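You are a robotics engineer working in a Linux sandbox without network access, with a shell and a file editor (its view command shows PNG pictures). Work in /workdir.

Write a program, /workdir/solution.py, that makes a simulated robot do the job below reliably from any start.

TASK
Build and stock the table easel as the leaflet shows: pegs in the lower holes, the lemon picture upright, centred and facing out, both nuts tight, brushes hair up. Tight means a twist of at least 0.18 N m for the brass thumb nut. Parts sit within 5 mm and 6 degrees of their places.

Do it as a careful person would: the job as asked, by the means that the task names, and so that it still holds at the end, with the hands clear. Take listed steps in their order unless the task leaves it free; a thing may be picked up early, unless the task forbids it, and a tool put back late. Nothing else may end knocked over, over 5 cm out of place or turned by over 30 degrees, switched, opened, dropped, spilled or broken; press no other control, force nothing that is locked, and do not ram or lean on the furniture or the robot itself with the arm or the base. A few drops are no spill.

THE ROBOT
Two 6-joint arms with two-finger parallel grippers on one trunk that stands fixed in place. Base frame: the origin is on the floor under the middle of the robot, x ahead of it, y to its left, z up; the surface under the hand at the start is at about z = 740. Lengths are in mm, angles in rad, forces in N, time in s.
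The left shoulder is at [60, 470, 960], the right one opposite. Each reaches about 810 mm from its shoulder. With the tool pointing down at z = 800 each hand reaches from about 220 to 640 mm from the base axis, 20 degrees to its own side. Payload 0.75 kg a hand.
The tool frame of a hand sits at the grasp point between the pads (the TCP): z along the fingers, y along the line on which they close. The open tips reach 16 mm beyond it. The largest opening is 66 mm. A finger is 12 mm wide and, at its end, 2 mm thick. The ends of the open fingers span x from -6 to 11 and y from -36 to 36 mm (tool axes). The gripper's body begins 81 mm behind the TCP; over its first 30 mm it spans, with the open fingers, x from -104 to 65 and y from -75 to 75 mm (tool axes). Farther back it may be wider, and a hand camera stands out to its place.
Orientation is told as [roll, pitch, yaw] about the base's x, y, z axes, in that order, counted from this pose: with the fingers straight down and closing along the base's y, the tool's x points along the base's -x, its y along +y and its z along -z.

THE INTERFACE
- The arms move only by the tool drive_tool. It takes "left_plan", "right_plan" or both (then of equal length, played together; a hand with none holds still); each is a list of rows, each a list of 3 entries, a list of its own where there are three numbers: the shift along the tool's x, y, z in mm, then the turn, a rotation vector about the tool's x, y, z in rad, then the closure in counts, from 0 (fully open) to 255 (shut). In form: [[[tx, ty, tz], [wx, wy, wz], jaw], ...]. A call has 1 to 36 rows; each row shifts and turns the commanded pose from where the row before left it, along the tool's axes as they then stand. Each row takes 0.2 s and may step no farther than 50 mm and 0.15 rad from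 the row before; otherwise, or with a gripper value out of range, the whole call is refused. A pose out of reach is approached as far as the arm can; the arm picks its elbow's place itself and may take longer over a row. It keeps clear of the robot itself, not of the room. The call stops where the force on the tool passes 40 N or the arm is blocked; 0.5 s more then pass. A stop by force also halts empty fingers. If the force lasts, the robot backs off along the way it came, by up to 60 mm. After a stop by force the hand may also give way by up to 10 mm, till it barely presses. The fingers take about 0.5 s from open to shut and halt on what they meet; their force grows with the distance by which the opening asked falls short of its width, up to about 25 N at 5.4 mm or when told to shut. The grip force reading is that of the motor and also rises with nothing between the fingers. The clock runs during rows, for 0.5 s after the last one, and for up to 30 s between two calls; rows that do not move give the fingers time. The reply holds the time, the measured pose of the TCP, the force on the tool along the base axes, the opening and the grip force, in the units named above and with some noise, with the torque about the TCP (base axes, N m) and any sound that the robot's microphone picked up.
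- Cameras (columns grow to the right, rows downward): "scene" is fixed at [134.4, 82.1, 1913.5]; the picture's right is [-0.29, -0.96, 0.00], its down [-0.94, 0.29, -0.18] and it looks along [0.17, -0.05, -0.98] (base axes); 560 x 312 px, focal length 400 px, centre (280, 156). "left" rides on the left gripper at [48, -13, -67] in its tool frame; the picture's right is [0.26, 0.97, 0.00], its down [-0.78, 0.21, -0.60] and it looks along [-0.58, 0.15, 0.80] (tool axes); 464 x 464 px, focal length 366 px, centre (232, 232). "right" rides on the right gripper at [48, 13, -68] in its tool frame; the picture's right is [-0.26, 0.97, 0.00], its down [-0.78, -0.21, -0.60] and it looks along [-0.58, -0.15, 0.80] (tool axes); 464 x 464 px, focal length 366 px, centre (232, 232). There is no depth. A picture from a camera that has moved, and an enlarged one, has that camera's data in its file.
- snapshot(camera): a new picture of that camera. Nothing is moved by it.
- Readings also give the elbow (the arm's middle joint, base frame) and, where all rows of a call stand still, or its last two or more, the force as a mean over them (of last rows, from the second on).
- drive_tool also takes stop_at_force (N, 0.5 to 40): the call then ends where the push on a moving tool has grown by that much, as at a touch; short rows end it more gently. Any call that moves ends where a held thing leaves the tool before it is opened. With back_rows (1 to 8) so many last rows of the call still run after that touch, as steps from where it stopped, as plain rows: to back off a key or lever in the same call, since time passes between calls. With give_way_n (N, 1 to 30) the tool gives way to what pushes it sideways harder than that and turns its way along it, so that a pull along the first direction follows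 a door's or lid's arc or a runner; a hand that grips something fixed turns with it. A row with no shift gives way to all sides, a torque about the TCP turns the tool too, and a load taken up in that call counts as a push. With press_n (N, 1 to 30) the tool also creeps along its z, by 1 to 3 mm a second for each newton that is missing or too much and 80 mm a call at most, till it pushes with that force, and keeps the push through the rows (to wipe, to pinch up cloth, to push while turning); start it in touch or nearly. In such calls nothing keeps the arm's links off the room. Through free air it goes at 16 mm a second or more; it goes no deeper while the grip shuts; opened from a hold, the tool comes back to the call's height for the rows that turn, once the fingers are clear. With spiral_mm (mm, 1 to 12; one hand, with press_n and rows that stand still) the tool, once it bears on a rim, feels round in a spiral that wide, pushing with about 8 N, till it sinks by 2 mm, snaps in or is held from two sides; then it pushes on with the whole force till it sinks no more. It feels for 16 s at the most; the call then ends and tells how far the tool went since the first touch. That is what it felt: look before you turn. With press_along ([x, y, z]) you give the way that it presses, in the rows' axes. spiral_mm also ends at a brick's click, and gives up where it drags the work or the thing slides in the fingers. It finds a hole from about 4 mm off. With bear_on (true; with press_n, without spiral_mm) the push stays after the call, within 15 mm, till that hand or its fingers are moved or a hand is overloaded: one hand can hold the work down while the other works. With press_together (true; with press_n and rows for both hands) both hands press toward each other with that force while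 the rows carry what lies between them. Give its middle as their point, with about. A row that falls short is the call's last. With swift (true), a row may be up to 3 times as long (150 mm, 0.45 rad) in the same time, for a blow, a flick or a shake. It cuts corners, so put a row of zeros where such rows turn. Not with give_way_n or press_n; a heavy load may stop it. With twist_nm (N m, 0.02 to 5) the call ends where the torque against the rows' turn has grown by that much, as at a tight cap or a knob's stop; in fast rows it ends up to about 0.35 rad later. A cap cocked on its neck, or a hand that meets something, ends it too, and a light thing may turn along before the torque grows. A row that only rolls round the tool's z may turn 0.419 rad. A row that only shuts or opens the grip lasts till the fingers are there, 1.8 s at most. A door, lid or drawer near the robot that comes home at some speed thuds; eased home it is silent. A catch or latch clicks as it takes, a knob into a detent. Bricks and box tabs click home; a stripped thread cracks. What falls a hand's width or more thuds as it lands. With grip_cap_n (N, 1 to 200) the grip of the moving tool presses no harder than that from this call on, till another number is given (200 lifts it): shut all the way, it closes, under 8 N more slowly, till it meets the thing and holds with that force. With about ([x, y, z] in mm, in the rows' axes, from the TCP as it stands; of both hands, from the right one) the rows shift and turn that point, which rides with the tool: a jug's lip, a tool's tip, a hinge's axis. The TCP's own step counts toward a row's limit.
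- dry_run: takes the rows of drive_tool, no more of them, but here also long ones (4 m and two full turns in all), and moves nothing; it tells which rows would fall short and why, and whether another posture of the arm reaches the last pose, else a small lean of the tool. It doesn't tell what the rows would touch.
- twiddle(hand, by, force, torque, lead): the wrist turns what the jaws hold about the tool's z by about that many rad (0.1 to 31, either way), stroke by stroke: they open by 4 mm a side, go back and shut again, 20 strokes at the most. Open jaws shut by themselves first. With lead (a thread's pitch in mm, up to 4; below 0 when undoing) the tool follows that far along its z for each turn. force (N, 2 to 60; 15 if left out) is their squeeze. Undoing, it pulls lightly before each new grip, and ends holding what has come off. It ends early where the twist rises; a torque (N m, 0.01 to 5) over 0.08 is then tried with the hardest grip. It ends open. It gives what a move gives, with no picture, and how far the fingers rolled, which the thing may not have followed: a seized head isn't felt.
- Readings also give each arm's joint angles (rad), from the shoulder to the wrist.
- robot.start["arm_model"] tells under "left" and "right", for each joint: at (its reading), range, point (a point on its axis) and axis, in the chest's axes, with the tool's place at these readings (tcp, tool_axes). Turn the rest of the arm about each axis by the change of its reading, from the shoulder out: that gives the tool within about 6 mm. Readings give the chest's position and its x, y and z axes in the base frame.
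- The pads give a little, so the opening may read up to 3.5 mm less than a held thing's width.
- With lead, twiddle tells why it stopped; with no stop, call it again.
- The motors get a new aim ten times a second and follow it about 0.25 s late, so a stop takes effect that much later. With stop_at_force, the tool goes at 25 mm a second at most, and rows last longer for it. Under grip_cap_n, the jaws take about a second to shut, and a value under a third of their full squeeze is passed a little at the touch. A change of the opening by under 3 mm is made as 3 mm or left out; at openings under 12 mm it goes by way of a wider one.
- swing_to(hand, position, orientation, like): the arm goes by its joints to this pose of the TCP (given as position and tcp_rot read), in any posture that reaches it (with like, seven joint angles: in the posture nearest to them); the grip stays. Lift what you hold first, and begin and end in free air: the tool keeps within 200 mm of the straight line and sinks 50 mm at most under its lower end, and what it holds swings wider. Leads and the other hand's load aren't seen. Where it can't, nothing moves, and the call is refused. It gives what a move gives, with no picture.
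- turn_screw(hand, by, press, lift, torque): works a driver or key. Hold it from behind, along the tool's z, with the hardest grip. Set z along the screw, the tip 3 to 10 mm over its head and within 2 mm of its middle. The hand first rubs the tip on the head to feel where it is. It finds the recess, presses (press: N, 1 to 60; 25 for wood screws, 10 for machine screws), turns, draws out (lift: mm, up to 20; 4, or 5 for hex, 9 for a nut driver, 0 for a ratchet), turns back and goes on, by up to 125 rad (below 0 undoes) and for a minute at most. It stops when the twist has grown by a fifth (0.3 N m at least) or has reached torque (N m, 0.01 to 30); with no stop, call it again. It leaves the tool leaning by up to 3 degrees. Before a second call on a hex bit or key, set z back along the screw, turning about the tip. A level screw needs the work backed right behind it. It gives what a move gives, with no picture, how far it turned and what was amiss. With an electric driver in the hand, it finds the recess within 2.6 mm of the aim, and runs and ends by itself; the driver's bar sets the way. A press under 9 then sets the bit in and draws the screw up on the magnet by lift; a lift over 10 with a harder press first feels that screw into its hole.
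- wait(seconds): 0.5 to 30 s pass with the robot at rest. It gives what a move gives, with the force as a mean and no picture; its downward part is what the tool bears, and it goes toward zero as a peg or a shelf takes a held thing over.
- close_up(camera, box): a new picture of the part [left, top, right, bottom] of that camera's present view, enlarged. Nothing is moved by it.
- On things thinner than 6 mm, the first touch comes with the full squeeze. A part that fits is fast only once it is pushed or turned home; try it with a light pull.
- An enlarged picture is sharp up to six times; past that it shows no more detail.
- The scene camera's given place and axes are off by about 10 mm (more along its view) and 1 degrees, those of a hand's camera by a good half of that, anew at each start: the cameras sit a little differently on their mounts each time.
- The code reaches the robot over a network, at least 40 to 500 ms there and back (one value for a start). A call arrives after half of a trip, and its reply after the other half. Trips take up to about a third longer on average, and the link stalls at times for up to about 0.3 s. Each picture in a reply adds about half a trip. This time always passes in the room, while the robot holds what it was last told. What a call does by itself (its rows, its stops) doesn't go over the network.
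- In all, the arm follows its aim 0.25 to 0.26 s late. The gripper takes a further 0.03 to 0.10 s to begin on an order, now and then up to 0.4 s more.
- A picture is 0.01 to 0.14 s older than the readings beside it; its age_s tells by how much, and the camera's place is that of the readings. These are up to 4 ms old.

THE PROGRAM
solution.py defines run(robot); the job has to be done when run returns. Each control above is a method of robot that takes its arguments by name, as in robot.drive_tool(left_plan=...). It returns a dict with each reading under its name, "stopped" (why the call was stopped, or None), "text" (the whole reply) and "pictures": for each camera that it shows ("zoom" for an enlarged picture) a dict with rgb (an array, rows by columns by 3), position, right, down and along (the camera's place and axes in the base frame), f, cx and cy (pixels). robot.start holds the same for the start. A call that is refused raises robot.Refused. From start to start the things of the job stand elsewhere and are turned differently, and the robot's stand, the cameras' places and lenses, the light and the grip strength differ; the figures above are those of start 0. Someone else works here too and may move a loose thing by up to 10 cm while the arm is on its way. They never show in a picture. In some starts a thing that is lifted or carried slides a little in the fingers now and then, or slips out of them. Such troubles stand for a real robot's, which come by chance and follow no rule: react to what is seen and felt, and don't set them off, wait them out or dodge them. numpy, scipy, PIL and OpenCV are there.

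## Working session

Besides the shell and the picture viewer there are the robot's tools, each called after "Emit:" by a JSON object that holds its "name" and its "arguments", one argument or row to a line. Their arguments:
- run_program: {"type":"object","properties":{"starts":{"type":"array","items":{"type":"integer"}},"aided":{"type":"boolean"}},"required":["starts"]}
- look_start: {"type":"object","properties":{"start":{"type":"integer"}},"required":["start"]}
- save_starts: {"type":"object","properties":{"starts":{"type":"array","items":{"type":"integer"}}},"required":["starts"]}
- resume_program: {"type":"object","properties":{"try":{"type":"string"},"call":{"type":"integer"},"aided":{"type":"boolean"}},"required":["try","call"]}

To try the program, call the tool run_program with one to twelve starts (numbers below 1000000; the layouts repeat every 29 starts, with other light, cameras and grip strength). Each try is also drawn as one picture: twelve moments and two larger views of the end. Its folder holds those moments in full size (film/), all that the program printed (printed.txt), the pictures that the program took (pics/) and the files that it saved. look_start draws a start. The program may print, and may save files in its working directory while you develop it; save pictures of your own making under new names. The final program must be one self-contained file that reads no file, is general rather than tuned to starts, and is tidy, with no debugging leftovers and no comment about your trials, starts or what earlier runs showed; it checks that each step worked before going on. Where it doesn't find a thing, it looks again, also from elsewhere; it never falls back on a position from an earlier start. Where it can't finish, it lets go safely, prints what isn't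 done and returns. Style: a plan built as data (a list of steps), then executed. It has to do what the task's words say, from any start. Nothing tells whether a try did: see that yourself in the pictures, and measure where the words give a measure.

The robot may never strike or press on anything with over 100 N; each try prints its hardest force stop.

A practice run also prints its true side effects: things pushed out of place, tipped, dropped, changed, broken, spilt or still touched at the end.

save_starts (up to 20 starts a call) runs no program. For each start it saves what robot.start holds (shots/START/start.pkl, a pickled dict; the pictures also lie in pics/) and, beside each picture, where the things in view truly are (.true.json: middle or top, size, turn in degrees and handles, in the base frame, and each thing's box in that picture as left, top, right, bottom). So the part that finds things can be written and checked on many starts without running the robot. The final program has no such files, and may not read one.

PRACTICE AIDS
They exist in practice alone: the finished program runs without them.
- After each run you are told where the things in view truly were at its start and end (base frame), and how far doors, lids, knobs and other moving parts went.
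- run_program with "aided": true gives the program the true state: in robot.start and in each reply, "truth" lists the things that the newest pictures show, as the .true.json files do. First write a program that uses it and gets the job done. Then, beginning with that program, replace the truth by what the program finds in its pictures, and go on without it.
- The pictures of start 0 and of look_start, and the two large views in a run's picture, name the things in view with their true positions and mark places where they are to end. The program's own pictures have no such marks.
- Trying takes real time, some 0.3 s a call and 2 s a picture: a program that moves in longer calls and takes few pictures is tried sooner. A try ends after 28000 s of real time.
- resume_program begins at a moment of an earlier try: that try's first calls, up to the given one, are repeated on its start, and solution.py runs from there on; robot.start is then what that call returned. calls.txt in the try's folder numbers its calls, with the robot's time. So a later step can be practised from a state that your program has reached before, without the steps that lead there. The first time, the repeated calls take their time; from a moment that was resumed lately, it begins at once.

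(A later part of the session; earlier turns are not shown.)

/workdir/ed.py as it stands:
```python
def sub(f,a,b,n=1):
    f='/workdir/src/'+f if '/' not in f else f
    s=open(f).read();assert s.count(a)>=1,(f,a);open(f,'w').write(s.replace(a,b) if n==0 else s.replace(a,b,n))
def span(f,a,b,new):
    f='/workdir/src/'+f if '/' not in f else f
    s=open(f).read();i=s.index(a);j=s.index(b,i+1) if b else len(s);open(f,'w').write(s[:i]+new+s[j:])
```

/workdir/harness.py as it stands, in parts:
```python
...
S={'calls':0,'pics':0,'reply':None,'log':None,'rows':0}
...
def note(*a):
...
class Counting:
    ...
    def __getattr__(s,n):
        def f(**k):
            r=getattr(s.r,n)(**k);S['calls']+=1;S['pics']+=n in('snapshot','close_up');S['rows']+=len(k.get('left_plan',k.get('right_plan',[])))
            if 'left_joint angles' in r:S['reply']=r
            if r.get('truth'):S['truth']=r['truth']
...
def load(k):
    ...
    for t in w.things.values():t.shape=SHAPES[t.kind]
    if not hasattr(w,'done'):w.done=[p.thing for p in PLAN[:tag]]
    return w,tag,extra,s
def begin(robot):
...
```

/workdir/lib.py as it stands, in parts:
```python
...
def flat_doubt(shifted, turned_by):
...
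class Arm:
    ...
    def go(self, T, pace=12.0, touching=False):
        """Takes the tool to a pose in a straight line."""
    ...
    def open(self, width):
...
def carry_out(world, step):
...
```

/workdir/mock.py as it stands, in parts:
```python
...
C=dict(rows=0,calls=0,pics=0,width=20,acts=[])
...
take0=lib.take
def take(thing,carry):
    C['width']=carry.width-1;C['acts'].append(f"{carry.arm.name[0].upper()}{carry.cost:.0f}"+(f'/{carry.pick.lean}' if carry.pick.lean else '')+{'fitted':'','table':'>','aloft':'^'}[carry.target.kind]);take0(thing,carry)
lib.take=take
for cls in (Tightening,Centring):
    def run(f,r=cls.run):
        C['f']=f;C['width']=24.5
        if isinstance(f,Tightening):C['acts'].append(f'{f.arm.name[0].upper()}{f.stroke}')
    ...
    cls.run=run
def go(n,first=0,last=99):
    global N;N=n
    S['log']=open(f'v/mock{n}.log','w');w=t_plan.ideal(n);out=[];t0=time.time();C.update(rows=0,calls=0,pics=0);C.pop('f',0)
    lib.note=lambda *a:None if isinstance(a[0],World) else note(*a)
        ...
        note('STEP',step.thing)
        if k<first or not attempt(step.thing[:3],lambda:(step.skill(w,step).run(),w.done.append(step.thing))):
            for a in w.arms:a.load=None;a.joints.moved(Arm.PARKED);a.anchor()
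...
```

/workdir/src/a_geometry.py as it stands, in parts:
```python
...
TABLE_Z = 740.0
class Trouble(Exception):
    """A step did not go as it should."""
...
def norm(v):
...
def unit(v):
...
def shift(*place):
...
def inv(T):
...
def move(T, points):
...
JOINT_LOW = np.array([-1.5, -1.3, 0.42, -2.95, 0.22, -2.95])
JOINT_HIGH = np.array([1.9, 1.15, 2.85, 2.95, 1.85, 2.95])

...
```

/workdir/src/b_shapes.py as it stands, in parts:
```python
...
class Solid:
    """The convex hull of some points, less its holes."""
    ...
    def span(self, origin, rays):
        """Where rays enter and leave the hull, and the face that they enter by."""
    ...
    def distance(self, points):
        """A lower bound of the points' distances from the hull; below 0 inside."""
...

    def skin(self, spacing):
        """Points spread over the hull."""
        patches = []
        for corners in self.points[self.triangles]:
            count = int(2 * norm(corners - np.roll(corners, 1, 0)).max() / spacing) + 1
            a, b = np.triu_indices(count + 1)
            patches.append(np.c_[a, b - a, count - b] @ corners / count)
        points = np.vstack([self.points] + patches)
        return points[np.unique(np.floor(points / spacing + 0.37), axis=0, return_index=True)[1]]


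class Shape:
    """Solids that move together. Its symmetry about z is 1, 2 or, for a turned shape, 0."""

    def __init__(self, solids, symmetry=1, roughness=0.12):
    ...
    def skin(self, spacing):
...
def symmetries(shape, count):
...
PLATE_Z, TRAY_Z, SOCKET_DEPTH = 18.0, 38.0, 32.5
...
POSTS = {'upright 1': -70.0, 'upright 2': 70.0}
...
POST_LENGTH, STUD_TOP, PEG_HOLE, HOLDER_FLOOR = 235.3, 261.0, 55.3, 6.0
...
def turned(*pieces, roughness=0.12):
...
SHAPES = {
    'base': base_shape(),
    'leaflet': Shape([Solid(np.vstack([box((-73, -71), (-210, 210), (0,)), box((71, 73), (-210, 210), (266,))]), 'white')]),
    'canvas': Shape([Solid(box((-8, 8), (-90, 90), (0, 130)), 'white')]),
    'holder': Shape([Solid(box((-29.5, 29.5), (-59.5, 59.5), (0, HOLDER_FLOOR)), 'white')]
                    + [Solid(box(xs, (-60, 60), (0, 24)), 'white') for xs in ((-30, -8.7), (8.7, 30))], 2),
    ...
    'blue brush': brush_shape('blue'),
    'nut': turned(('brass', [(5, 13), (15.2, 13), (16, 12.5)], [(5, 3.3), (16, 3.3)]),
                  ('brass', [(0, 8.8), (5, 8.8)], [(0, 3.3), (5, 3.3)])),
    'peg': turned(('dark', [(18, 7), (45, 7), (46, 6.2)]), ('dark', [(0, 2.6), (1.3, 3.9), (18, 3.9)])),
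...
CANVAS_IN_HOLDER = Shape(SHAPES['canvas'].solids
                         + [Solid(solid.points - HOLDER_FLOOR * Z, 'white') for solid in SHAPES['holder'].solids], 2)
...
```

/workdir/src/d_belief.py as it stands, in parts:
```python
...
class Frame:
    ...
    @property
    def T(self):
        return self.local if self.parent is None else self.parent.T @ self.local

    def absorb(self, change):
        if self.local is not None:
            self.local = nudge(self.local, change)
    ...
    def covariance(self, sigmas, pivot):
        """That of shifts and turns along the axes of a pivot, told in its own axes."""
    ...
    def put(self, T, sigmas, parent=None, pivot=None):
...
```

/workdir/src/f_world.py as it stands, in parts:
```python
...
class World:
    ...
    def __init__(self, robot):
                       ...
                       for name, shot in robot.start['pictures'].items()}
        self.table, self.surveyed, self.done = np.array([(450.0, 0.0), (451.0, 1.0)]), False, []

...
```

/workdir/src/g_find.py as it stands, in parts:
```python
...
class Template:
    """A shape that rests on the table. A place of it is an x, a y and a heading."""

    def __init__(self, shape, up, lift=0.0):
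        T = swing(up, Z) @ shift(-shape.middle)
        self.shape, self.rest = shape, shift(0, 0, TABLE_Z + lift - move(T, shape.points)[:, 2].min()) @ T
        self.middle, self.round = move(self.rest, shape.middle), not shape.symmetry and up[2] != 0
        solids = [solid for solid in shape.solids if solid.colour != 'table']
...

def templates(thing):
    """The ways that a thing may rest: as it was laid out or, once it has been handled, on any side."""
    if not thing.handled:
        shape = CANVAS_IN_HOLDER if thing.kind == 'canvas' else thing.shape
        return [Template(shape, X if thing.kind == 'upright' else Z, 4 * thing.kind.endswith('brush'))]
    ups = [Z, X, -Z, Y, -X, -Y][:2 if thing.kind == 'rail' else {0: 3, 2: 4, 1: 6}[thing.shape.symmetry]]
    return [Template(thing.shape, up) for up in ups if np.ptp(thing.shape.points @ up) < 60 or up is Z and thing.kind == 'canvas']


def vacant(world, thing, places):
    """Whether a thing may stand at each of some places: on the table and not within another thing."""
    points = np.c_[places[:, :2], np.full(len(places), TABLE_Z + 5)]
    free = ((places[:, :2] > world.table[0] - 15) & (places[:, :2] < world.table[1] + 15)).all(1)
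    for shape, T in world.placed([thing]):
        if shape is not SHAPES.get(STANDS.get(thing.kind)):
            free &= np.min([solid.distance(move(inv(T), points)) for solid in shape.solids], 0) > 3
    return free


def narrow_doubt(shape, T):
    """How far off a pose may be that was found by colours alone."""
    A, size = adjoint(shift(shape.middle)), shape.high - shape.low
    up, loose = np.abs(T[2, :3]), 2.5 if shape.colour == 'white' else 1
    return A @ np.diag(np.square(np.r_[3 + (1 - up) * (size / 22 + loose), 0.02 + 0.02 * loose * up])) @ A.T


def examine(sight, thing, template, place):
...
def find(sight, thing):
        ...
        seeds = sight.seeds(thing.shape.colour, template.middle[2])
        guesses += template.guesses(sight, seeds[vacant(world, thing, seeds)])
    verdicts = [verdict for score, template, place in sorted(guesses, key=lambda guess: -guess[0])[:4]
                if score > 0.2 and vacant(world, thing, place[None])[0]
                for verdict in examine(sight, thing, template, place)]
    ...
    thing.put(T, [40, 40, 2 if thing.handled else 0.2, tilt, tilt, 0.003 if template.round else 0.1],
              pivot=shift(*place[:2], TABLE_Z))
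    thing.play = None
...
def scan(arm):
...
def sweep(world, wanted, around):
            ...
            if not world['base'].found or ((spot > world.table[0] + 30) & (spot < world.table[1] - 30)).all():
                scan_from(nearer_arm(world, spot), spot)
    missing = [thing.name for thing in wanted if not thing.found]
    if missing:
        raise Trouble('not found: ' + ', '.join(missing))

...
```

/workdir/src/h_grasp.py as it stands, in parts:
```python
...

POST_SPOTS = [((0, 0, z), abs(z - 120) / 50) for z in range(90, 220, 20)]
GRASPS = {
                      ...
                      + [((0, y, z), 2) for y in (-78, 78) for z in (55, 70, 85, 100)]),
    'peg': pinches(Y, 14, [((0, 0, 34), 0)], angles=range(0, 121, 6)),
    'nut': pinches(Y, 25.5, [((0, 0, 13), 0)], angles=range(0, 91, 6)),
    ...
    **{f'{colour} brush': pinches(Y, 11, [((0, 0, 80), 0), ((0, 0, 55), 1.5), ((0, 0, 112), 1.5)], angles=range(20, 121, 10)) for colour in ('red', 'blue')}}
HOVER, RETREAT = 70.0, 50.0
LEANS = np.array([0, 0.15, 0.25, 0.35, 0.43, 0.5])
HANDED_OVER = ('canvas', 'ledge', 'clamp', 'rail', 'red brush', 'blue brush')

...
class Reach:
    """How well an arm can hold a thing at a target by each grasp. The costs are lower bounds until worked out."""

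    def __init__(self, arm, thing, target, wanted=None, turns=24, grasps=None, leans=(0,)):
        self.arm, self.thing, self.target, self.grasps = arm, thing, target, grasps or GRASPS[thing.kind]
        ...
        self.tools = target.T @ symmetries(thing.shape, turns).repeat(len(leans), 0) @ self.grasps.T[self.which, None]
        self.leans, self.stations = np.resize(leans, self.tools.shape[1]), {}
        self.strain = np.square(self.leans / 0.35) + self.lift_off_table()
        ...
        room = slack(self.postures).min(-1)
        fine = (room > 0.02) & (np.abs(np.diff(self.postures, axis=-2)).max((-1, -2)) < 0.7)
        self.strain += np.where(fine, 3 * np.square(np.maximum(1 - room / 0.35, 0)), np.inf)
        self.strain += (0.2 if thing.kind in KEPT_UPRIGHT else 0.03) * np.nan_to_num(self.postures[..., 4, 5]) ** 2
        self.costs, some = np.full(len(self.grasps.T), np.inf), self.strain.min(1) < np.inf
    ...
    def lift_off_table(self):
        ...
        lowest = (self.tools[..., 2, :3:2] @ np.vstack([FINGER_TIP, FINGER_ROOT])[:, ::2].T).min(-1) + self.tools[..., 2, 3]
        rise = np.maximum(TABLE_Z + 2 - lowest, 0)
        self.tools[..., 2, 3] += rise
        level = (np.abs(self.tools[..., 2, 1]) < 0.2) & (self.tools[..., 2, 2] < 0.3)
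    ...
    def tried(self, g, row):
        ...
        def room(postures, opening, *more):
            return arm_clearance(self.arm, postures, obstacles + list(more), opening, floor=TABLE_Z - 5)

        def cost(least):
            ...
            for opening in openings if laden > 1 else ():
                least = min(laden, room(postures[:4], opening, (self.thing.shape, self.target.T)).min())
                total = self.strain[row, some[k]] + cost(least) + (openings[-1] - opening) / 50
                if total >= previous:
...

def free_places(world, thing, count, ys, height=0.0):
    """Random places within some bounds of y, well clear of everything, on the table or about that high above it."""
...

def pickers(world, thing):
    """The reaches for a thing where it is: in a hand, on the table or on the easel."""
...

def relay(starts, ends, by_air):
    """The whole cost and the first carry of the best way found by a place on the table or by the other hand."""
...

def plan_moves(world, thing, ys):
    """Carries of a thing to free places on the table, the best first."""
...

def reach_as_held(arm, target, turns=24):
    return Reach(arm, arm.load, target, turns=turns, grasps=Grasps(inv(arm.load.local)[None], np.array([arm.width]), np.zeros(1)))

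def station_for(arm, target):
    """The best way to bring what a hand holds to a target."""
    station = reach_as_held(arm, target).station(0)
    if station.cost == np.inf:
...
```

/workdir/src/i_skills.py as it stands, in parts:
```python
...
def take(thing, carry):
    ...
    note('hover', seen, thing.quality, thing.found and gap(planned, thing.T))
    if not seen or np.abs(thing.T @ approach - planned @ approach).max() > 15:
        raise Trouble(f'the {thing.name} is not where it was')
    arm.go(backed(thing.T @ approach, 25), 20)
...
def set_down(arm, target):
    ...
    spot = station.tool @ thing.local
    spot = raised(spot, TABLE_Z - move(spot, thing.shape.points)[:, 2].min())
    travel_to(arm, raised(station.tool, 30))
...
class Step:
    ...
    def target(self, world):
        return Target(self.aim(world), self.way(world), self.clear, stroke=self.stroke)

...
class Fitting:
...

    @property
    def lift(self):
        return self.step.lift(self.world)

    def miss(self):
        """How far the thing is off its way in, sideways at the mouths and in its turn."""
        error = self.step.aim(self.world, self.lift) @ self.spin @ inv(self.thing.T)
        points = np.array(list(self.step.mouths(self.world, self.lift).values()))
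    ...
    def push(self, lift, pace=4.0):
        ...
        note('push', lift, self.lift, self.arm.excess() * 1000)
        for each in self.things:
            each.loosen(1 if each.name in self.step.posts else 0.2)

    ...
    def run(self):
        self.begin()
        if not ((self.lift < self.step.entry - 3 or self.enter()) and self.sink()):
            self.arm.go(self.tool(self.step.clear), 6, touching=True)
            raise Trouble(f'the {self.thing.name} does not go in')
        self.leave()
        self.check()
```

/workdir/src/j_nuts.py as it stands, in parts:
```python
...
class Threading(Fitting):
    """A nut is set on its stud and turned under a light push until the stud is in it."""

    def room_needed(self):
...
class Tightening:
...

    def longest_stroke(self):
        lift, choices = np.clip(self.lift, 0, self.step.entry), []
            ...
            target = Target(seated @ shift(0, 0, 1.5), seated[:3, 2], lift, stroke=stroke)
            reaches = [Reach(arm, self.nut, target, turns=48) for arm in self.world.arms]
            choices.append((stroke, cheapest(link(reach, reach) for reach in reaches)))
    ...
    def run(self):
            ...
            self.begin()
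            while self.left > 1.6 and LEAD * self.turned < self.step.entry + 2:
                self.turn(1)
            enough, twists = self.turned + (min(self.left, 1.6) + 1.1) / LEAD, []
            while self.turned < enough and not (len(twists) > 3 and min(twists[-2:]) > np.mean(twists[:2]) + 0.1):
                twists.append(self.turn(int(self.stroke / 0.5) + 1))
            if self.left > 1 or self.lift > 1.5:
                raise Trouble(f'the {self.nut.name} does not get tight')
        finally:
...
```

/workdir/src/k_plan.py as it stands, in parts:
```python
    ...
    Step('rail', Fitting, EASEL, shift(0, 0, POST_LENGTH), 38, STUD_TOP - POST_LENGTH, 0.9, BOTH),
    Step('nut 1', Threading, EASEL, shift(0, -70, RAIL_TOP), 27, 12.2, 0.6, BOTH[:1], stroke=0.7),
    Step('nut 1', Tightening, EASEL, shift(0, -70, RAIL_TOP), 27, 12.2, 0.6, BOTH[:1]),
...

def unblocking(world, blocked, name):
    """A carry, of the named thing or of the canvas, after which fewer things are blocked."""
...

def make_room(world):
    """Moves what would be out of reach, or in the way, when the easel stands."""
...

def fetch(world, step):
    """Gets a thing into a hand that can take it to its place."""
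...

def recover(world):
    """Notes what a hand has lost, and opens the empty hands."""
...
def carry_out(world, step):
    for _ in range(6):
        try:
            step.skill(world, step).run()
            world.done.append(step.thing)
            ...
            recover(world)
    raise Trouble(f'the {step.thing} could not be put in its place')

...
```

```bash
cd /workdir; python3 - <<'E'
from ed import *
sub('a_geometry.py',"JOINT_HIGH = np.array([1.9, 1.15,","JOINT_HIGH = np.array([1.9, 1.21,")
sub('b_shapes.py',"""turned(('brass', [(5, 13), (15.2, 13), (16, 12.5)], [(5, 3.3), (16, 3.3)]),
                  ('brass', [(0, 8.8), (5, 8.8)], [(0, 3.3), (5, 3.3)])),""","""turned(('brass', [(5, 13), (14.6, 13), (16, 12.3)], [(5, 3.3), (16, 3.3)]),
                  ('brass', [(0, 8.8), (5, 8.8)], [(0, 3.3), (5, 3.3)]), roughness=0.2),""")
sub('b_shapes.py',"""    def skin(self, spacing):
        return np.vstack([solid.skin(spacing) for solid in self.solids])
""","""    def skin(self, spacing):
        return np.vstack([solid.skin(spacing) for solid in self.solids])

    def bottom(self, T):
        return move(T, self.points)[:, 2].min()

    def settled(self, up):
        \"\"\"Its direction that is up after it has been laid down with about that one up.\"\"\"
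        hull = Solid(self.points)
        for _ in range(3):
            depths = -(hull.normals @ self.middle + hull.offsets) / np.maximum(-hull.normals @ up, 1e-6)
            up = -hull.normals[depths.argmin()]
        return up
""")
sub('d_belief.py',"""    def T(self):
        return self.local if self.parent is None else self.parent.T @ self.local
""","""    def T(self):
        if self.local is None:
            raise Trouble(f'the {self.name} has been lost from sight')
        return self.local if self.parent is None else self.parent.T @ self.local
""")
sub('f_world.py',"self.table, self.surveyed, self.done = np.array([(450.0, 0.0), (451.0, 1.0)]), False, []",
 "self.table, self.surveyed = np.array([(450.0, 0.0), (451.0, 1.0)]), False\n        self.done, self.setbacks = [], 0")
# templates
sub('g_find.py',"shift(0, 0, TABLE_Z + lift - move(T, shape.points)[:, 2].min()) @ T\n        self.middle, self.round = move(self.rest, shape.middle), not shape.symmetry and up[2] != 0",
 "shift(0, 0, TABLE_Z + lift - shape.bottom(T)) @ T\n        self.middle, self.round = move(self.rest, shape.middle), not shape.symmetry and abs(up[2]) > 0.9\n        self.lift = lift")
sub('g_find.py','"""A shape that rests on the table. A place','"""A shape that rests on the table, or some way above it. A place')
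span('g_find.py',"def templates(thing):","def narrow_doubt",'''def templates(thing):
    """The ways that a thing may rest: as things are laid out or, once it has been handled, on any side."""
    shape = CANVAS_IN_HOLDER if thing.kind == 'canvas' and not thing.handled else thing.shape
    ways = [Template(shape, X if thing.kind == 'upright' else Z, 4 * thing.kind.endswith('brush'))]
    if thing.handled:
        ups = [Z, X, -Z, Y, -X, -Y][:2 if thing.kind == 'rail' else {0: 3, 2: 4, 1: 6}[shape.symmetry]]
        ups = [shape.settled(up) for up in ups if np.ptp(shape.points @ up) < 60]
        lifts = (0, PLATE_Z) if shape.radius < 40 else (0,)
        return ways * (thing.kind == 'canvas' or thing.kind.endswith('brush')) + [
            Template(shape, up, lift) for up in ups for lift in lifts]
    return ways + [Template(shape, X)] * (thing.kind == 'peg')


def vacant(world, thing, places, lift):
    """Whether a thing may stand at each of some places: on the table or the base, and not within another thing."""
    points = np.c_[places[:, :2], np.full(len(places), TABLE_Z + lift + 5)]
    free = ((places[:, :2] > world.table[0] - 15) & (places[:, :2] < world.table[1] + 15)).all(1)
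    if lift == PLATE_Z:
        free &= SHAPES['base'].solids[0].distance(move(inv(world['base'].T), points - 12 * Z)) < 0
    for shape, T in world.placed([thing]):
        if shape is not SHAPES.get(STANDS.get(thing.kind)):
            free &= np.min([solid.distance(move(inv(T), points)) for solid in shape.solids], 0) > 3
    return free


''')
sub('g_find.py',"seeds[vacant(world, thing, seeds)]","seeds[vacant(world, thing, seeds, template.lift)]")
sub('g_find.py',"vacant(world, thing, place[None])[0]","vacant(world, thing, place[None], template.lift)[0]")
sub('g_find.py',"key=lambda guess: -guess[0])[:4]","key=lambda guess: -guess[0])[:4 + 4 * thing.handled]")
sub('g_find.py',"pivot=shift(*place[:2], TABLE_Z))","pivot=shift(*place[:2], TABLE_Z + template.lift))")
sub('g_find.py',"""                scan_from(nearer_arm(world, spot), spot)
""","""                scan_from(nearer_arm(world, spot), spot)
        for thing in wanted:
            thing.handled |= not thing.found and thing.kind not in ('base', 'leaflet', 'holder', 'rack')
""")
# grasps
sub('h_grasp.py',"abs(z - 120) / 50) for z in range(90, 220, 20)]","abs(z - 120) / 40) for z in range(10, 231, 20)]")
span('h_grasp.py',"    'peg': pinches","HOVER, RETREAT","""    'peg': pinches(Y, 14, [((0, 0, 34), 0)], angles=range(0, 181, 6)),
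    'nut': pinches(Y, 25.5, [((0, 0, 13), 0)], angles=range(0, 91, 6))
    + pinches(Y, 25.5, [((0, 0, 8), 1)], angles=range(108, 181, 12)),
    'cup': pinches(Y, 49.5, [((0, 0, 43), 0)], angles=range(0, 91, 10))
    + pinches(Y, 44.5, [((0, 0, 14), 2)], angles=range(90, 181, 15)),
    **{f'{colour} pot': pinches(Y, 31.5, [((0, 0, 32), 0)], angles=range(0, 91, 10))
       + pinches(Y, 30, [((0, 0, 10), 2)], angles=range(90, 181, 15)) for colour in ('yellow', 'green')},
    **{f'{colour} brush': pinches(Y, 11, [((0, 0, 80), 0), ((0, 0, 55), 1.5), ((0, 0, 112), 1.5)], angles=range(20, 141, 10))
       for colour in ('red', 'blue')}}
""")
sub('h_grasp.py',"HANDED_OVER = ('canvas', 'ledge', 'clamp', 'rail', 'red brush', 'blue brush')","LAID_DOWN = ('upright', 'peg', 'red brush', 'blue brush')")
span('h_grasp.py',"    def __init__(self, arm, thing, target, wanted=None","        self.leans, self.stations","""    def __init__(self, arm, thing, target, wanted=None, turns=48, leans=(0,), held=False):
        self.arm, self.thing, self.target, self.held = arm, thing, target, held
        self.grasps = Grasps(inv(thing.local)[None], np.array([arm.width]), np.zeros(1)) if held else GRASPS[thing.kind]
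        self.floor = thing.shape.bottom(target.T) if target.kind == 'table' else TABLE_Z
        self.which = np.flatnonzero(np.ones(len(self.grasps.T)) if wanted is None else wanted)
        self.tools = target.T @ symmetries(thing.shape, turns).repeat(len(leans), 0) @ self.grasps.T[self.which, None]
""")
sub('h_grasp.py',"""        fine = (room > 0.02) & (np.abs(np.diff(self.postures, axis=-2)).max((-1, -2)) < 0.7)
        self.strain += np.where(fine, 3 * np.square(np.maximum(1 - room / 0.35, 0)), np.inf)
""","""        fine = (room > (-0.02 if held else 0.02)) & (np.abs(np.diff(self.postures, axis=-2)).max((-1, -2)) < 0.7)
        self.strain += np.where(fine, sum(3 * np.square(np.maximum(1 - room / ample, 0)) for ample in (0.35, 0.12)), np.inf)
        self.strain += arm.world.random.uniform(0, np.clip(arm.world.setbacks - 1, 0, 4), room.shape)
""")
sub('h_grasp.py','''"""How well an arm can hold a thing at a target by each grasp. The costs are lower bounds until worked out."""''',
'''"""How well an arm can hold a thing at a target by each grasp, or as it is held. The costs are lower bounds
    until worked out. After setbacks chance has a say in them, so that other ways are tried."""''')
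sub('h_grasp.py',"rise = np.maximum(TABLE_Z + 2 - lowest, 0)\n        self.tools[..., 2, 3] += rise","rise = np.maximum(self.floor + 2 - lowest, 0)\n        self.tools[..., 2, 3] += rise * (not self.held)")
sub('h_grasp.py',"""            return arm_clearance(self.arm, postures, obstacles + list(more), opening, floor=TABLE_Z - 5)
""","""            return arm_clearance(self.arm, postures, obstacles + list(more), opening, floor=self.floor - 5) + 2.5 * self.held
""")
sub('h_grasp.py',"""                least = min(laden, room(postures[:4], opening, (self.thing.shape, self.target.T)).min())
""","""                itself = [] if self.held else [(self.thing.shape, self.target.T)]
                least = min(laden, room(postures[:4], opening, *itself).min())
""")
span('h_grasp.py',"def free_places(","def pickers",'''def free_places(world, thing, count, ys, height=0.0, tumbled=False):
    """Random places within some bounds of y, well clear of everything, on the table or about that high above it."""
    lying = thing.kind in LAID_DOWN and not height
    rest = Template(thing.shape, thing.shape.settled(X) if lying else Z)
    places = []
    for _ in range(count // 2):
        poses = np.array([rest.pose(spot) for spot in world.random.uniform((250, ys[0], -np.pi), (620, ys[1], np.pi), (80, 3))])
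        poses[:, 2, 3] += height * world.random.uniform(0.6, 1.4, len(poses))
        if tumbled:
            poses[:, :3, :3] = Rotation.from_quat(world.random.normal(size=(len(poses), 4))).as_matrix()
        skins = SKINS[thing.kind] @ poses[:, :3, :3].transpose(0, 2, 1) + poses[:, None, :3, 3]
        room = clearance(skins, np.zeros(skins.shape[1]), world.placed([thing]), TABLE_Z if height else 0, 70)
        inside = ((skins[..., :2] > world.table[0] + 25) & (skins[..., :2] < world.table[1] - 25)).all((1, 2))
        spots = move(inv(world['base'].T), poses[:, :3, 3]) - (0, 50, 0)
        places += list(poses[inside & ((spots[:, 0] < 0) | (np.abs(spots[:, 1]) > 260)) & (room > (60 if height else 24))])
        if len(places) >= count:
            break
    return places[:count]


''')
span('h_grasp.py',"def relay(","def plan_moves",'''def relay(starts, ends, height, tumbled):
    """The whole cost and the first carry of the best way found by a place on the table or, at a height, by the
    other hand."""
    thing, world, options, by_air = starts[0].thing, starts[0].arm.world, [], height > 0
    count = 80 if thing.shape.symmetry or tumbled else 30
    for T in free_places(world, thing, count, (-250, 250 if by_air else 600), height, tumbled):
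        place = aloft(T) if by_air else on_table(T)
        drops, picks = ([Reach(each.arm, thing, place, each.costs < np.inf, 12) for each in some] for some in (starts, ends))
        options += [(start, drop, pick, end) for start, drop in zip(starts, drops) for pick, end in zip(picks, ends)
                    if not by_air or start.arm is not end.arm]
    total, best, own = np.inf, None, GRASPS[thing.kind].cost
    for _ in range(40):
        bounds = [(own + a.costs + b.costs).min() + (own + c.costs + d.costs).min() for a, b, c, d in options]
        if min(bounds, default=np.inf) >= total - 0.5:
            break
        start, drop, pick, end = options.pop(np.argmin(bounds))
        towards = world.random.uniform(-1, 1, 2) * (0.02, 1.5 * (not thing.shape.symmetry)) * by_air
        first = link(start, drop, np.c_[start.grasps.T[:, 1, 3], start.grasps.T[:, 2, 2]] @ towards)
        if first.cost < np.inf:
            if by_air:
                pick.target = aloft(drop.target.T, hand_at(first.arm, first.drop.tool, first.width + 20))
            cost = first.cost + link(pick, end).cost
            total, best = (cost, first) if cost < total else (total, best)
    return total, best


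def plan_fetch(world, thing, target):
    """The first carry that brings a thing toward a target: straight there, to the table or to the other hand."""
    starts, ends = pickers(world, thing), [Reach(arm, thing, target) for arm in world.arms]
    best = cheapest(link(start, end) for start in starts for end in ends if start.arm is end.arm)
    total, handy = best.cost, thing.shape.radius > 60 and thing.kind != 'upright'
    for height, tumbled, detour in ((0, False, 4), (150, False, 6 if handy else 14), (220, True, 18)):
        if total > detour + 1.5 and (height or thing.kind != 'canvas') and all(map(possible, (starts, ends))):
            cost, first = relay(starts, ends, height, tumbled)
            total, best = (cost + detour, first) if cost + detour < total else (total, best)
    return replace(best, cost=total)


''')
sub('h_grasp.py',"def relay(",'''def possible(reaches):
    return any(reach.station(g).cost < np.inf for reach in reaches for g in reach.which[np.argsort(reach.costs[reach.which])])


def relay(''')
span('h_grasp.py',"def reach_as_held","def station_for","")
sub('h_grasp.py',"reach_as_held(arm, target).station(0)","Reach(arm, arm.load, target, held=True).station(0)")
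sub('h_grasp.py',"    rest = Template(thing.shape, thing.shape.settled(X) if lying else Z)","    rest = Template(thing.shape, thing.shape.settled(X) if lying else Z)")
# skills
sub('i_skills.py',"spot = raised(spot, TABLE_Z - move(spot, thing.shape.points)[:, 2].min())","spot = raised(spot, TABLE_Z - thing.shape.bottom(spot))")
sub('i_skills.py',"""    if not seen or np.abs(thing.T @ approach - planned @ approach).max() > 15:
        raise""","""    if giver and not seen:
        thing.loosen(2)
        see_load(giver)
        seen = scan(arm).get(thing)
    if not seen or np.abs(thing.T @ approach - planned @ approach).max() > 15:
        raise""")
sub('i_skills.py',"""        return Target(self.aim(world), self.way(world), self.clear, stroke=self.stroke)""","""        way = unit(self.aim(world, self.clear)[:3, 3] - self.aim(world)[:3, 3])
        return Target(self.aim(world), way, self.clear, stroke=self.stroke)""")
sub('i_skills.py',"""        self.begin()
        if not ((self.lift < self.step.entry - 3 or self.enter()) and self.sink()):
            self.arm.go(self.tool(self.step.clear), 6, touching=True)
            raise Trouble(f'the {self.thing.name} does not go in')
        self.leave()""","""        self.begin()
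        try:
            if not ((self.lift < self.step.entry - 3 or self.enter()) and self.sink()):
                raise Trouble(f'the {self.thing.name} does not go in')
        except Trouble:
            self.arm.go(self.tool(self.step.clear), 6, touching=True)
            raise
        self.leave()""")
sub('i_skills.py',"""        for each in self.things:
            each.loosen(1 if each.name in self.step.posts else 0.2)""","""        for each in self.things:
            each.loosen(0.2 if each in (self.thing, self.world['base']) else 1)""")
# nuts
sub('j_nuts.py','''until the stud is in it."""
''','''until the stud is in it. Little of the post shows
    by then, so it is followed by the rail that its stud passes through."""

    def __init__(self, world, step):
        super().__init__(world, step)
        rail, post = world['rail'], world[step.posts[0]]
        hole = min((move(rail.T, y * Y) for y in POSTS.values()), key=lambda hole: norm(hole - post.middle))
        post.put(shift(hole - move(post.T, POST_LENGTH * Z)) @ post.T, [0.7, 0.7, 0.5, 0.004, 0.004, 0.02], rail, shift(hole))
        post.play = post.covariance([0.4, 0.4, 0.1, 0.002, 0.002, 0.01], shift(hole))
        self.things.insert(2, rail)
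        rail.loosen()
''')
sub('j_nuts.py',"""            while self.left > 1.6 and LEAD * self.turned < self.step.entry + 2:
                self.turn(1)
            enough, twists = self.turned + (min(self.left, 1.6) + 1.1) / LEAD, []
            while self.turned < enough and not (len(twists) > 3 and min(twists[-2:]) > np.mean(twists[:2]) + 0.1):
                twists.append(self.turn(int(self.stroke / 0.5) + 1))
            if self.left > 1 or self.lift > 1.5:
""","""            while self.left > 2 and LEAD * self.turned < self.step.entry and not (self.left < 3 and self.slipped > 0.8):
                self.turn(1)
            enough, twists = self.turned + (min(self.left, 2) + 1.1) / LEAD, []
            while self.turned < enough and not (len(twists) > 3 and min(twists[-2:]) > np.mean(twists[:2]) + 0.1):
                twists.append(self.turn(int(self.stroke / 0.5) + 1))
                if len(twists) > 5 and self.slipped > 1.7:
                    break
            if self.left > 2.8:
""")
sub('j_nuts.py',"""    def longest_stroke(self):""","""    @property
    def slipped(self):
        \"\"\"How much farther the nut would have come in the last strokes if it had followed them.\"\"\"
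        lifts = self.first_lifts[-int(2.4 / (LEAD * self.stroke)) - 2:]
        return np.median(lifts[-3:]) - np.median(lifts[:3])

    def longest_stroke(self):""")
sub('j_nuts.py',"Reach(arm, self.nut, target, turns=48)","Reach(arm, self.nut, target)")
sub('k_plan.py',"stroke=0.7","stroke=0.5",0)
span('k_plan.py',"def unblocking(","def make_room",'''def loose_neighbours(world, thing):
    """The things of the job that still lie about and may bar the way to a thing, the likeliest first."""
    others = [world[step.thing] for step in FITTINGS if step.thing not in world.done and step.thing != thing.name]
    apart = {other: norm(other.middle - thing.middle) - other.shape.radius for other in others if other.found}
    return [other for other in sorted(apart, key=apart.get)[:3] if apart[other] < thing.shape.radius + 150]


def clearings(world, thing):
    """Carries, of a thing or of its neighbours, that may make it easier to fetch."""
    for each in [thing] + loose_neighbours(world, thing):
        ys = (-800, world['base'].T[1, 3] - 330) if each.kind == 'canvas' else MIDDLE if each is thing else (-500, 600)
        for carry in plan_moves(world, each, ys)[:4]:
            yield each, carry


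def unblocking(world, blocked, name):
    """A thing and a carry of it after which fewer things are blocked."""
    order = [step.thing for step in FITTINGS]
    for thing, carry in clearings(world, world[name]):
        last = max(order.index(name), order.index(thing.name)) + 1
        if set(rehearse(imagined(world, [(thing.name, carry.target.T)]), last)) <= set(blocked) - {name}:
            return thing, carry
    return None


''')
span('k_plan.py',"def fetch(","def recover",'''def clear_the_way(world, thing, target):
    """Moves a thing that cannot be fetched as it lies, or one that bars the way to it."""
    for moved, carry in clearings(world, thing):
        dream = imagined(world, [(moved.name, carry.target.T)])
        if plan_fetch(dream, dream[thing.name], target).cost < np.inf:
            return bring(moved, carry)
    for place in free_places(world, thing, 3, MIDDLE):
        carry = plan_fetch(world, thing, on_table(place))
        if carry.cost < np.inf:
            return bring(thing, carry)
    raise Trouble(f'there is no way to grasp the {thing.name}')


def fetch(world, step):
    """Gets a thing into a hand that can take it to its place; after setbacks, by a new grasp."""
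    thing, anew = world[step.thing], world.setbacks % 3 == 2
    for _ in range(7):
        for needed in (world['base'], thing):
            if not needed.found:
                sweep(world, [needed], needed.last_seen)
        arm, target = world.holder_of(thing), step.target(world)
        if arm and not anew and Reach(arm, thing, target, held=True).station(0).cost < np.inf:
            return arm
        carry, anew = plan_fetch(world, thing, target), False
        if carry.target is target:
            take(thing, carry)
        elif carry.cost < np.inf:
            bring(thing, carry)
        elif arm:
            put_aside(arm)
        else:
            clear_the_way(world, thing, target)
        note(world)
    raise Trouble(f'the {thing.name} could not be got hold of')


def put_aside(arm):
    places = [on_table(T) for T in free_places(arm.world, arm.load, 60, (-500, 500))]
    set_down(arm, min(places, key=lambda place: Reach(arm, arm.load, place, turns=12, held=True).station(0).cost))


''')
sub('k_plan.py',"""    for _ in range(6):
        try:
            step.skill(world, step).run()""","""    for world.setbacks in range(9):
        try:
            step.skill(world, step).run()""")
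sub('k_plan.py',"""    raise Trouble(f'the {step.thing} could not be put in its place')""","""    raise Trouble(f'the {step.thing} could not be put in its place')""")
sub('./harness.py',"    if not hasattr(w,'done')","    if not hasattr(w,'setbacks'):w.setbacks=0\n    if not hasattr(w,'done')")
E
python3 build.py; OMP_NUM_THREADS=1 python3 dg.py 1180.9_0.20_1.06:8 1317.5_0.19_0.70:8 484.3_-0.17_-0.91:1 832.8_-0.23_-0.91:4 637.0_-0.62_-0.89:4 | cut -c1-250; grep CHECKP runs/036_start7/log.txt | awk -F'[c ]' '$2>655' | head -1;  grep CHECKP runs/036_start3/log.txt | awk -F'[c ]' '$2>928' | head -1
```

```text
nut 1 [ 729.1  -189.08  746.02] up [-0.04  0.01  1.  ] -> [ 554.2    87.31 1004.59] [('holder', [558, -213, 751]), ('green pot', [748, -260, 759])]
pick left 0 reach angles [] ok []
pick right 3 reach angles [54, 60, 66] ok [((54, 0, 13), 5.0)]
end left 14 reach angles [36, 42, 48, 54, 60, 66, 72, 78, 84, 90, 108, 120, 132, 144] ok [((48, 0, 13), 4.9), ((54, 0, 13), 4.0), ((60, 0, 13), 4.1), ((66, 0, 13), 3.5), ((72, 0, 13), 2.8), ((78, 0, 13), 3.8)]
end right 2 reach angles [72, 90] ok [((72, 0, 13), 5.3)]
plan 13.414265712583752 right table 0.8s
nut 1 [ 361.61 -219.24  747.06] up [0.01 0.02 1.  ] -> [ 610.27   29.97 1003.72] [('rack', [534, -298, 751]), ('yellow pot', [390, -152, 760]), ('green pot', [450, -199, 760]), ('nut 2', [446, -318, 747])]
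pick left 0 reach angles [] ok []
pick right 14 reach angles [0, 6, 12, 18, 24, 30, 36, 42, 48, 54, 60, 66, 72, 78] ok [((0, 0, 13), 0.0), ((6, 0, 13), 0.0), ((12, 0, 13), 0.0), ((18, 0, 13), 0.0), ((24, 0, 13), 0.1), ((30, 0, 13), 0.1), ((36, 0, 13), 0.0), ((42, 0, 13), 0.0), ((48, 
end left 8 reach angles [60, 66, 72, 78, 84, 90, 108, 120] ok [((60, 0, 13), 2.7), ((66, 0, 13), 2.2), ((72, 0, 13), 4.9)]
end right 2 reach angles [72, 108] ok [((72, 0, 13), 2.6)]
plan 7.717032342043124 right table 0.7s
upright 2 [462.96 235.   746.98] up [ 1.    0.01 -0.  ] -> [467.17 167.38 758.07] [('base', [463, 47, 768]), ('leaflet', [684, 394, 874]), ('upright 1', [491, 27, 887]), ('rail', [392, 389, 746])]
pick left 126 reach angles [50, 60, 70, 80, 90, 100, 110, 120, 130, 140, 150, 160] ok [50, 60, 70, 80, 90, 100, 110, 120, 130, 140]
pick right 0 reach angles [] ok []
end left 144 reach angles [0, 10, 20, 30, 40, 50, 60, 70, 80, 90, 100, 110, 120] ok [10, 20, 30, 40, 50, 60, 70, 80, 90, 100, 110, 120]
end right 0 reach angles [] ok []
plan 3.763003167772652 left fitted 1.5s
ledge [550.85 572.67 746.47] up [0.   0.01 1.  ] -> [529.21 152.81 818.73] [('leaflet', [761, 459, 873]), ('rail', [503, 440, 744])]
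pick left 104 reach angles [0, 10, 20, 30, 40, 50, 60, 70] ok [0, 10, 20, 30, 40, 50, 60]
pick right 0 reach angles [] ok []
end left 86 reach angles [30, 40, 50, 60, 70, 80, 90, 100] ok [30, 40, 50, 60, 70, 80, 90]
end right 0 reach angles [] ok []
plan 5.245022391106416 left fitted 0.4s
ledge [433.3  448.83 780.82] up [0.01 0.   1.  ] -> [575.51 201.75 819.36] [('leaflet', [803, 470, 873]), ('upright 2', [588, 273, 887]), ('rail', [580, 494, 744])]
pick right 0 reach angles [] ok []
end left 50 reach angles [50, 60, 70, 80, 90] ok [50, 60, 70, 80, 90]
end right 0 reach angles [] ok []
plan inf None None 0.0s
c662 p276 CHECKPOINT 8 t=1243.5 1243.5_-0.91_-0.13 rows 3514 wall 2159 cpu 188 mb 306
c933 p345 CHECKPOINT 10 t=1840.6 1840.6_0.26_-0.90 rows 6104 wall 2922 cpu 200 mb 287
```

```bash
cd /workdir; OMP_NUM_THREADS=1 python3 dg.py 1243.5_-0.91_-0.13:8 1840.6_0.26_-0.90:10 | cut -c1-330; for s in 13 17 19 0 5 7 8 9 11; do grep -m1 CHECKP runs/036_start$s/log.txt; done; tail -3 runs/036_start13/log.txt; ls runs | grep "_start18\|_start13"
```

```text
nut 1 [ 336.48 -103.81  747.45] up [-0.01  0.01 -1.  ] -> [ 563.2    29.49 1003.43] [('base', [516, 51, 768]), ('nut 2', [363, -62, 748])]
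pick left 6 reach angles [108, 120, 132, 144, 156, 168] ok [((132, 0, 8), 1.5), ((144, 0, 8), 1.4), ((156, 0, 8), 1.5), ((168, 0, 8), 5.1)]
pick right 7 reach angles [108, 120, 132, 144, 156, 168, 180] ok [((120, 0, 8), 4.6), ((132, 0, 8), 1.0), ((144, 0, 8), 0.8), ((156, 0, 8), 0.8), ((168, 0, 8), 0.5), ((180, 0, 8), 0.2)]
end left 11 reach angles [48, 54, 60, 66, 72, 78, 84, 90, 108, 120, 132] ok [((48, 0, 13), 2.3), ((54, 0, 13), 1.0), ((60, 0, 13), 0.8), ((66, 0, 13), 1.0), ((72, 0, 13), 2.5), ((78, 0, 13), 2.8)]
end right 8 reach angles [60, 66, 72, 78, 84, 90, 108, 120] ok [((60, 0, 13), 1.2), ((66, 0, 13), 0.9), ((72, 0, 13), 2.9), ((78, 0, 13), 5.4), ((84, 0, 13), 6.0)]
plan 20.908099406324755 right aloft 2.5s
nut 2 [407.76  21.88 748.  ] up [-0.   -0.03 -1.  ] -> [ 561.74  227.44 1002.52] [('base', [515, 104, 768]), ('canvas', [530, 154, 899]), ('ledge', [521, 155, 831]), ('upright 1', [543, 83, 888]), ('yellow pot', [396, -60, 760]), ('peg 1', [518, 84, 815])]
pick left 7 reach angles [108, 120, 132, 144, 156, 168, 180] ok [((120, 0, 8), 3.8), ((132, 0, 8), 0.7), ((144, 0, 8), 0.8), ((156, 0, 8), 0.7), ((168, 0, 8), 0.5), ((180, 0, 8), 0.8)]
pick right 6 reach angles [108, 120, 132, 144, 156, 168] ok [((120, 0, 8), 2.8), ((132, 0, 8), 0.9), ((144, 0, 8), 0.8), ((156, 0, 8), 0.9), ((168, 0, 8), 1.5)]
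end left 15 reach angles [24, 30, 36, 42, 48, 54, 60, 66, 72, 78, 84, 90, 108, 120, 132] ok [((24, 0, 13), 3.2), ((30, 0, 13), 3.3), ((36, 0, 13), 3.3), ((42, 0, 13), 3.1), ((48, 0, 13), 2.9), ((54, 0, 13), 2.6), ((60, 0, 13), 2.2), ((66, 0, 13), 1.6), ((72, 0, 13), 1.2), ((78, 0, 13), 2.6), ((84, 0, 13), 4.5)]
end right 0 reach angles [] ok []
plan 21.738596370242316 right aloft 4.1s
c108 p45 CHECKPOINT 0 t=263.3 263.3_0.14_-0.92 rows 742 wall 484 cpu 69 mb 289
c125 p54 CHECKPOINT 0 t=334.0 334.0_-0.87_0.92 rows 822 wall 670 cpu 114 mb 289
c44 p19 CHECKPOINT 0 t=132.8 132.8_-0.07_-0.91 rows 244 wall 333 cpu 56 mb 286
c47 p20 CHECKPOINT 0 t=135.9 135.9_0.01_-0.88 rows 266 wall 321 cpu 55 mb 286
c93 p38 CHECKPOINT 0 t=251.4 251.4_-0.91_-1.21 rows 655 wall 493 cpu 75 mb 286
c58 p25 CHECKPOINT 0 t=159.2 159.2_0.38_-0.89 rows 329 wall 388 cpu 66 mb 285
c100 p42 CHECKPOINT 0 t=263.2 263.2_0.15_-0.88 rows 632 wall 535 cpu 79 mb 288
c117 p46 CHECKPOINT 0 t=340.7 340.7_0.24_-0.91 rows 847 wall 604 cpu 87 mb 290
c243 p104     jolt red brush [0.56 0.57]
c245 p105 GAVE UP not found: peg 2
c246 p105 END wall 982 cpu 150
036_start13
```

```bash
cd /workdir; python3 - <<'E'
from ed import *
sub('./mock.py',"take0(thing,carry)\n","""T0=thing.T;take0(thing,carry)
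    if C.get('drop') and thing.kind!='canvas' and thing.name not in C['dropped']:
        w=carry.arm.world;C['dropped'].add(thing.name);ts=[t for t in templates(thing) if t.lift==0 and np.ptp(t.corners[:,2])<(57 if thing.kind in KEPT_UPRIGHT else 30)];t=ts[RND.integers(len(ts))]
        for k in range(500):
            T=t.pose(np.r_[move(T0,thing.shape.middle)[:2]*(1-k/1000)+RND.normal(0,25+k/10,2),RND.uniform(-3.14,3.14)])
            sk=move(T,SKINS[thing.kind])[None]
            if clearance(sk,np.zeros(sk.shape[1]),w.placed([thing]),0)[0]>6:break
        carry.arm.load=None;thing.put(T,flat_doubt(1,.01));carry.arm.open(40);C['acts'].append('!%s!'%'xyzXYZ'[np.r_[-T[2,:3],T[2,:3]].argmax()]);raise Trouble('dropped')
""")
sub('./mock.py',"def go(n,first=0,last=99):","""CK={17:'263.3_0.14_-0.92',19:'334.0_-0.87_0.92'}
def world_of(n):
    if n not in CK:return t_plan.ideal(n)
    w=load(CK[n])[0]
    class R: Refused=KeyError
    w.robot=R
    return w
def go(n,first=0,last=99,drop=0):
    global RND;RND=np.random.default_rng(n+100*drop);C.update(drop=drop,dropped=set())""")
sub('./mock.py',"w=t_plan.ideal(n);out","w=world_of(n);w.robot.Refused=KeyError;out")
sub('./mock.py',"lambda:(step.skill(w,step).run(),w.done.append(step.thing))","lambda:carry_out(w,step)")
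sub('./mock.py',"lib.take=take","lib.take=take\ndef pr(s):\n    if 'dropped' not in s:C['acts'].append('{'+s.split(': ')[-1]+'}')\nlib.print=pr")
E
(for n in 0 1 2 3 4 5 6 7 8; do OMP_NUM_THREADS=1 timeout 900 python3 mock.py $n; done > v/m1.txt 2>&1 &) ; for n in 15 16 19 17 9 10 11 12 14; do OMP_NUM_THREADS=1 timeout 900 python3 mock.py $n; done > v/m2.txt 2>&1; cat v/m1.txt v/m2.txt | cut -c1-420
```

```text
Still running in the background as job /tmp/bash_jobs.1000/4ab3630d7305 (pid 9005).
```

```bash
cd /workdir; python3 - <<'E'
from ed import *
sub('./harness.py',"        def f(**k):\n","        def f(**k):\n            if time.time()-S['t0']>S.get('limit',5300):raise TimeoutError('watchdog')\n")
E
sleep 200; cat v/m1.txt v/m2.txt | cut -c1-420
```

```text
0|[464.  50.]|room  23s|upr L1|upr L1|peg R7|peg R4|led L10>L5|can R4/0.15|cla R7^L1|rai L2|nut R3|nut L1.7|nut L1|nut L2.0|can |gre R1|yel L2|cup R0|red R0|blu R0|end |cpu|57|rows|7469|621|386
1|[514. 100.]|?peg 2|room R0> 15s|upr L1|upr L1|peg R2|peg L2|led L11>L5|can R10^L3|cla L2|rai L3|nut L1|nut L1.7|nut L1|nut L2.0|can |gre R1|yel R2|cup R1|red R0|blu R0|end |cpu|55|rows|7788|628|392
2|[514. 100.]|room  25s|upr L1|upr L1|peg R1|peg R14>L2|led L11>L5|can R13/0.5^L4|cla R7^L1|rai L7>L2|nut R5>L1|nut L1.7|nut R6>L1|nut L2.0|can |gre R1|yel R2|cup R1|red R0|blu R0|end |cpu|77|rows|8178|677|410
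3|[514. 100.]|room  19s|upr L1|upr L1|peg R1|peg L0|led L11>L6|can R7/0.25^L0|cla R7>L1|rai L3|nut R5>L1|nut L1.7|nut R5>L1|nut L2.0|can |gre L2|yel R2|cup R1|red R0|blu R0|end |cpu|68|rows|8114|657|402
4|[514. 100.]|?peg 1|?peg 2|room  17s|upr L1|upr L1|peg L1|peg L2|led L11>L5|can R4/0.15|cla R7>L3|rai L7>L2|nut L1|nut L1.7|nut R5>L1|nut L2.0|can |gre R1|yel R2|cup R1|red R0|blu R0|end |cpu|60|rows|7841|648|397
5|[564. 150.]|room  21s|upr L1|upr L2|peg L0|peg R2>L2|led L12>L7|can R9/0.15^L1|cla R7^L1|rai L11>L6|nut L1|nut L1.4|nut R5>L1|nut L2.0|can |gre R2|yel R4|cup R3|red R4|blu R1|end |cpu|79|rows|8087|693|413
6|[564. 150.]|room R2> 31s|upr L1|upr L1|peg R9>L1|peg L6|led L12>L7|can R13/0.5^L4|cla L7>L3|rai L11>L6|nut R5>L1|nut L1.4|nut R5>L1|nut L2.0|can |gre R2|yel R4|cup R2|red R4|blu R1|end |cpu|84|rows|8458|722|423
7|[514.  50.]|room  19s|upr L1|upr L1|peg R0|peg R2>L3|led L7|can R12/0.43^L4|cla R5>L1|rai L8>L2|nut R2|nut L1.1|nut L1|nut L2.0|can |gre R1|yel R1|cup R0|red R0|blu R0|end |cpu|64|rows|8554|717|414
8|[514.   0.]|?peg 1|?peg 2|room  18s|upr L2|upr L1|peg R2|peg L3|led L11>L5|can R5/0.15|cla L4|rai L8^R2|nut R2|nut R1.4|nut R5>L1|nut L1.7|can |gre R1|yel R2|cup R0|red R0|blu R0|end |cpu|53|rows|8095|667|402
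```

```bash
cd /workdir; kill -- -$(cat /tmp/bash_jobs.1000/4ab3630d7305/pid); grep "STEP\|TROUBLE\|take\|blocked\|twins" v/mock15.log | cut -c1-150 | tail -40; (for n in 16 19 17 9 10 11 12 14; do OMP_NUM_THREADS=1 timeout 500 python3 mock.py $n; done > v/m2.txt 2>&1 &)
```

```text
c0 p0 take rail left 1.18 lean 0 open 52.00 pad (-0.00 0.00 10.00) along (0.00 0.00 -1.00) table
c0 p0 take rail left 2.43 lean 0 open 52.00 pad (-0.00 27.00 10.00) along (-0.00 0.00 -1.00) table
c0 p0 TROUBLE there is no way to grasp the rail
c0 p0 TROUBLE there is no way to grasp the rail
c0 p0 take rail left 2.78 lean 0 open 42.00 pad (-0.00 27.00 10.00) along (-0.00 0.00 -1.00) table
c0 p0 take rail left 2.33 lean 0 open 52.00 pad (0.00 -0.00 10.00) along (-0.00 0.00 -1.00) table
c0 p0 TROUBLE there is no way to grasp the rail
c0 p0 TROUBLE there is no way to grasp the rail
c0 p0 take rail left 2.64 lean 0 open 52.00 pad (-0.00 18.00 10.00) along (-0.00 0.00 -1.00) table
c0 p0 TROUBLE there is no way to grasp the rail
c0 p0 take rail left 1.93 lean 0 open 52.00 pad (0.00 -0.00 10.00) along (-0.00 0.00 -1.00) table
c0 p0 TROUBLE there is no way to grasp the rail
c0 p0 take rail left 3.49 lean 0 open 52.00 pad (0.00 -0.00 11.33) along (0.00 -0.34 -0.94) table
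c0 p0 take rail left 3.72 lean 0 open 52.00 pad (-0.00 18.00 11.33) along (0.00 -0.34 -0.94) table
c0 p0 take rail left 4.36 lean 0 open 52.00 pad (-0.00 27.00 10.78) along (-0.00 -0.17 -0.98) table
c0 p0 TROUBLE there is no way to grasp the rail
c0 p0 take rail left 3.20 lean 0 open 52.00 pad (0.00 -0.00 10.78) along (-0.00 0.17 -0.98) table
c0 p0 take rail left 3.64 lean 0 open 52.00 pad (0.00 -9.00 10.80) along (-0.00 0.17 -0.98) table
c0 p0 take rail left 2.81 lean 0 open 52.00 pad (0.00 -0.00 11.33) along (-0.00 0.34 -0.94) table
c0 p0 take rail left 2.94 lean 0 open 52.00 pad (0.00 -0.00 10.00) along (-0.00 0.00 -1.00) table
c0 p0 take rail left 10.12 lean 0 open 52.00 pad (-0.00 9.00 11.20) along (0.00 -0.77 -0.64) table
c0 p0 take rail left 14.03 lean 0 open 52.00 pad (-0.00 45.00 11.58) along (0.00 -0.50 -0.87) table
c0 p0 TROUBLE there is no way to grasp the rail
c0 p0 STEP nut 1
c0 p0 take nut 1 right 0.03 lean 0 open 53.50 pad (-0.00 0.00 13.00) along (-0.07 -0.20 -0.98) table
c0 p0 take nut 1 right 0.00 lean 0 open 53.50 pad (0.00 -0.00 13.00) along (-0.11 -0.29 -0.95) table
c0 p0 take nut 1 left 0.35 lean 0 open 43.50 pad (-0.00 0.00 13.00) along (-0.59 0.05 -0.81) table
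c0 p0 take nut 1 left 0.19 lean 0 open 53.50 pad (-0.00 -0.00 13.00) along (-0.50 -0.00 -0.87) table
c0 p0 take nut 1 right 0.12 lean 0 open 53.50 pad (0.00 0.00 13.00) along (0.35 -0.20 -0.91) table
c0 p0 take nut 1 left 0.75 lean 0 open 53.50 pad (0.00 0.00 13.00) along (-0.48 -0.34 -0.81) table
c0 p0 take nut 1 left 0.00 lean 0 open 53.50 pad (0.00 0.00 13.00) along (-0.10 0.02 -0.99) table
c0 p0 TROUBLE the nut 1 could not be got hold of
c0 p0 take nut 1 left 0.00 lean 0 open 53.50 pad (0.00 0.00 13.00) along (-0.00 -0.00 -1.00) table
c0 p0 take nut 1 left 0.00 lean 0 open 53.50 pad (0.00 0.00 13.00) along (-0.10 0.01 -0.99) table
c0 p0 take nut 1 left 0.00 lean 0 open 53.50 pad (0.00 0.00 13.00) along (-0.10 -0.00 -0.99) table
c0 p0 take nut 1 left 0.00 lean 0 open 53.50 pad (0.00 0.00 13.00) along (-0.10 -0.00 -0.99) table
c0 p0 take nut 1 left 0.00 lean 0 open 53.50 pad (0.00 0.00 13.00) along (-0.10 -0.00 -0.99) table
c0 p0 take nut 1 left 0.57 lean 0 open 53.50 pad (0.00 0.00 13.00) along (-0.38 -0.32 -0.87) table
c0 p0 take nut 1 right 0.42 lean 0 open 53.50 pad (0.00 0.00 13.00) along (0.49 -0.09 -0.87) table
c0 p0 TROUBLE the nut 1 could not be got hold of
```

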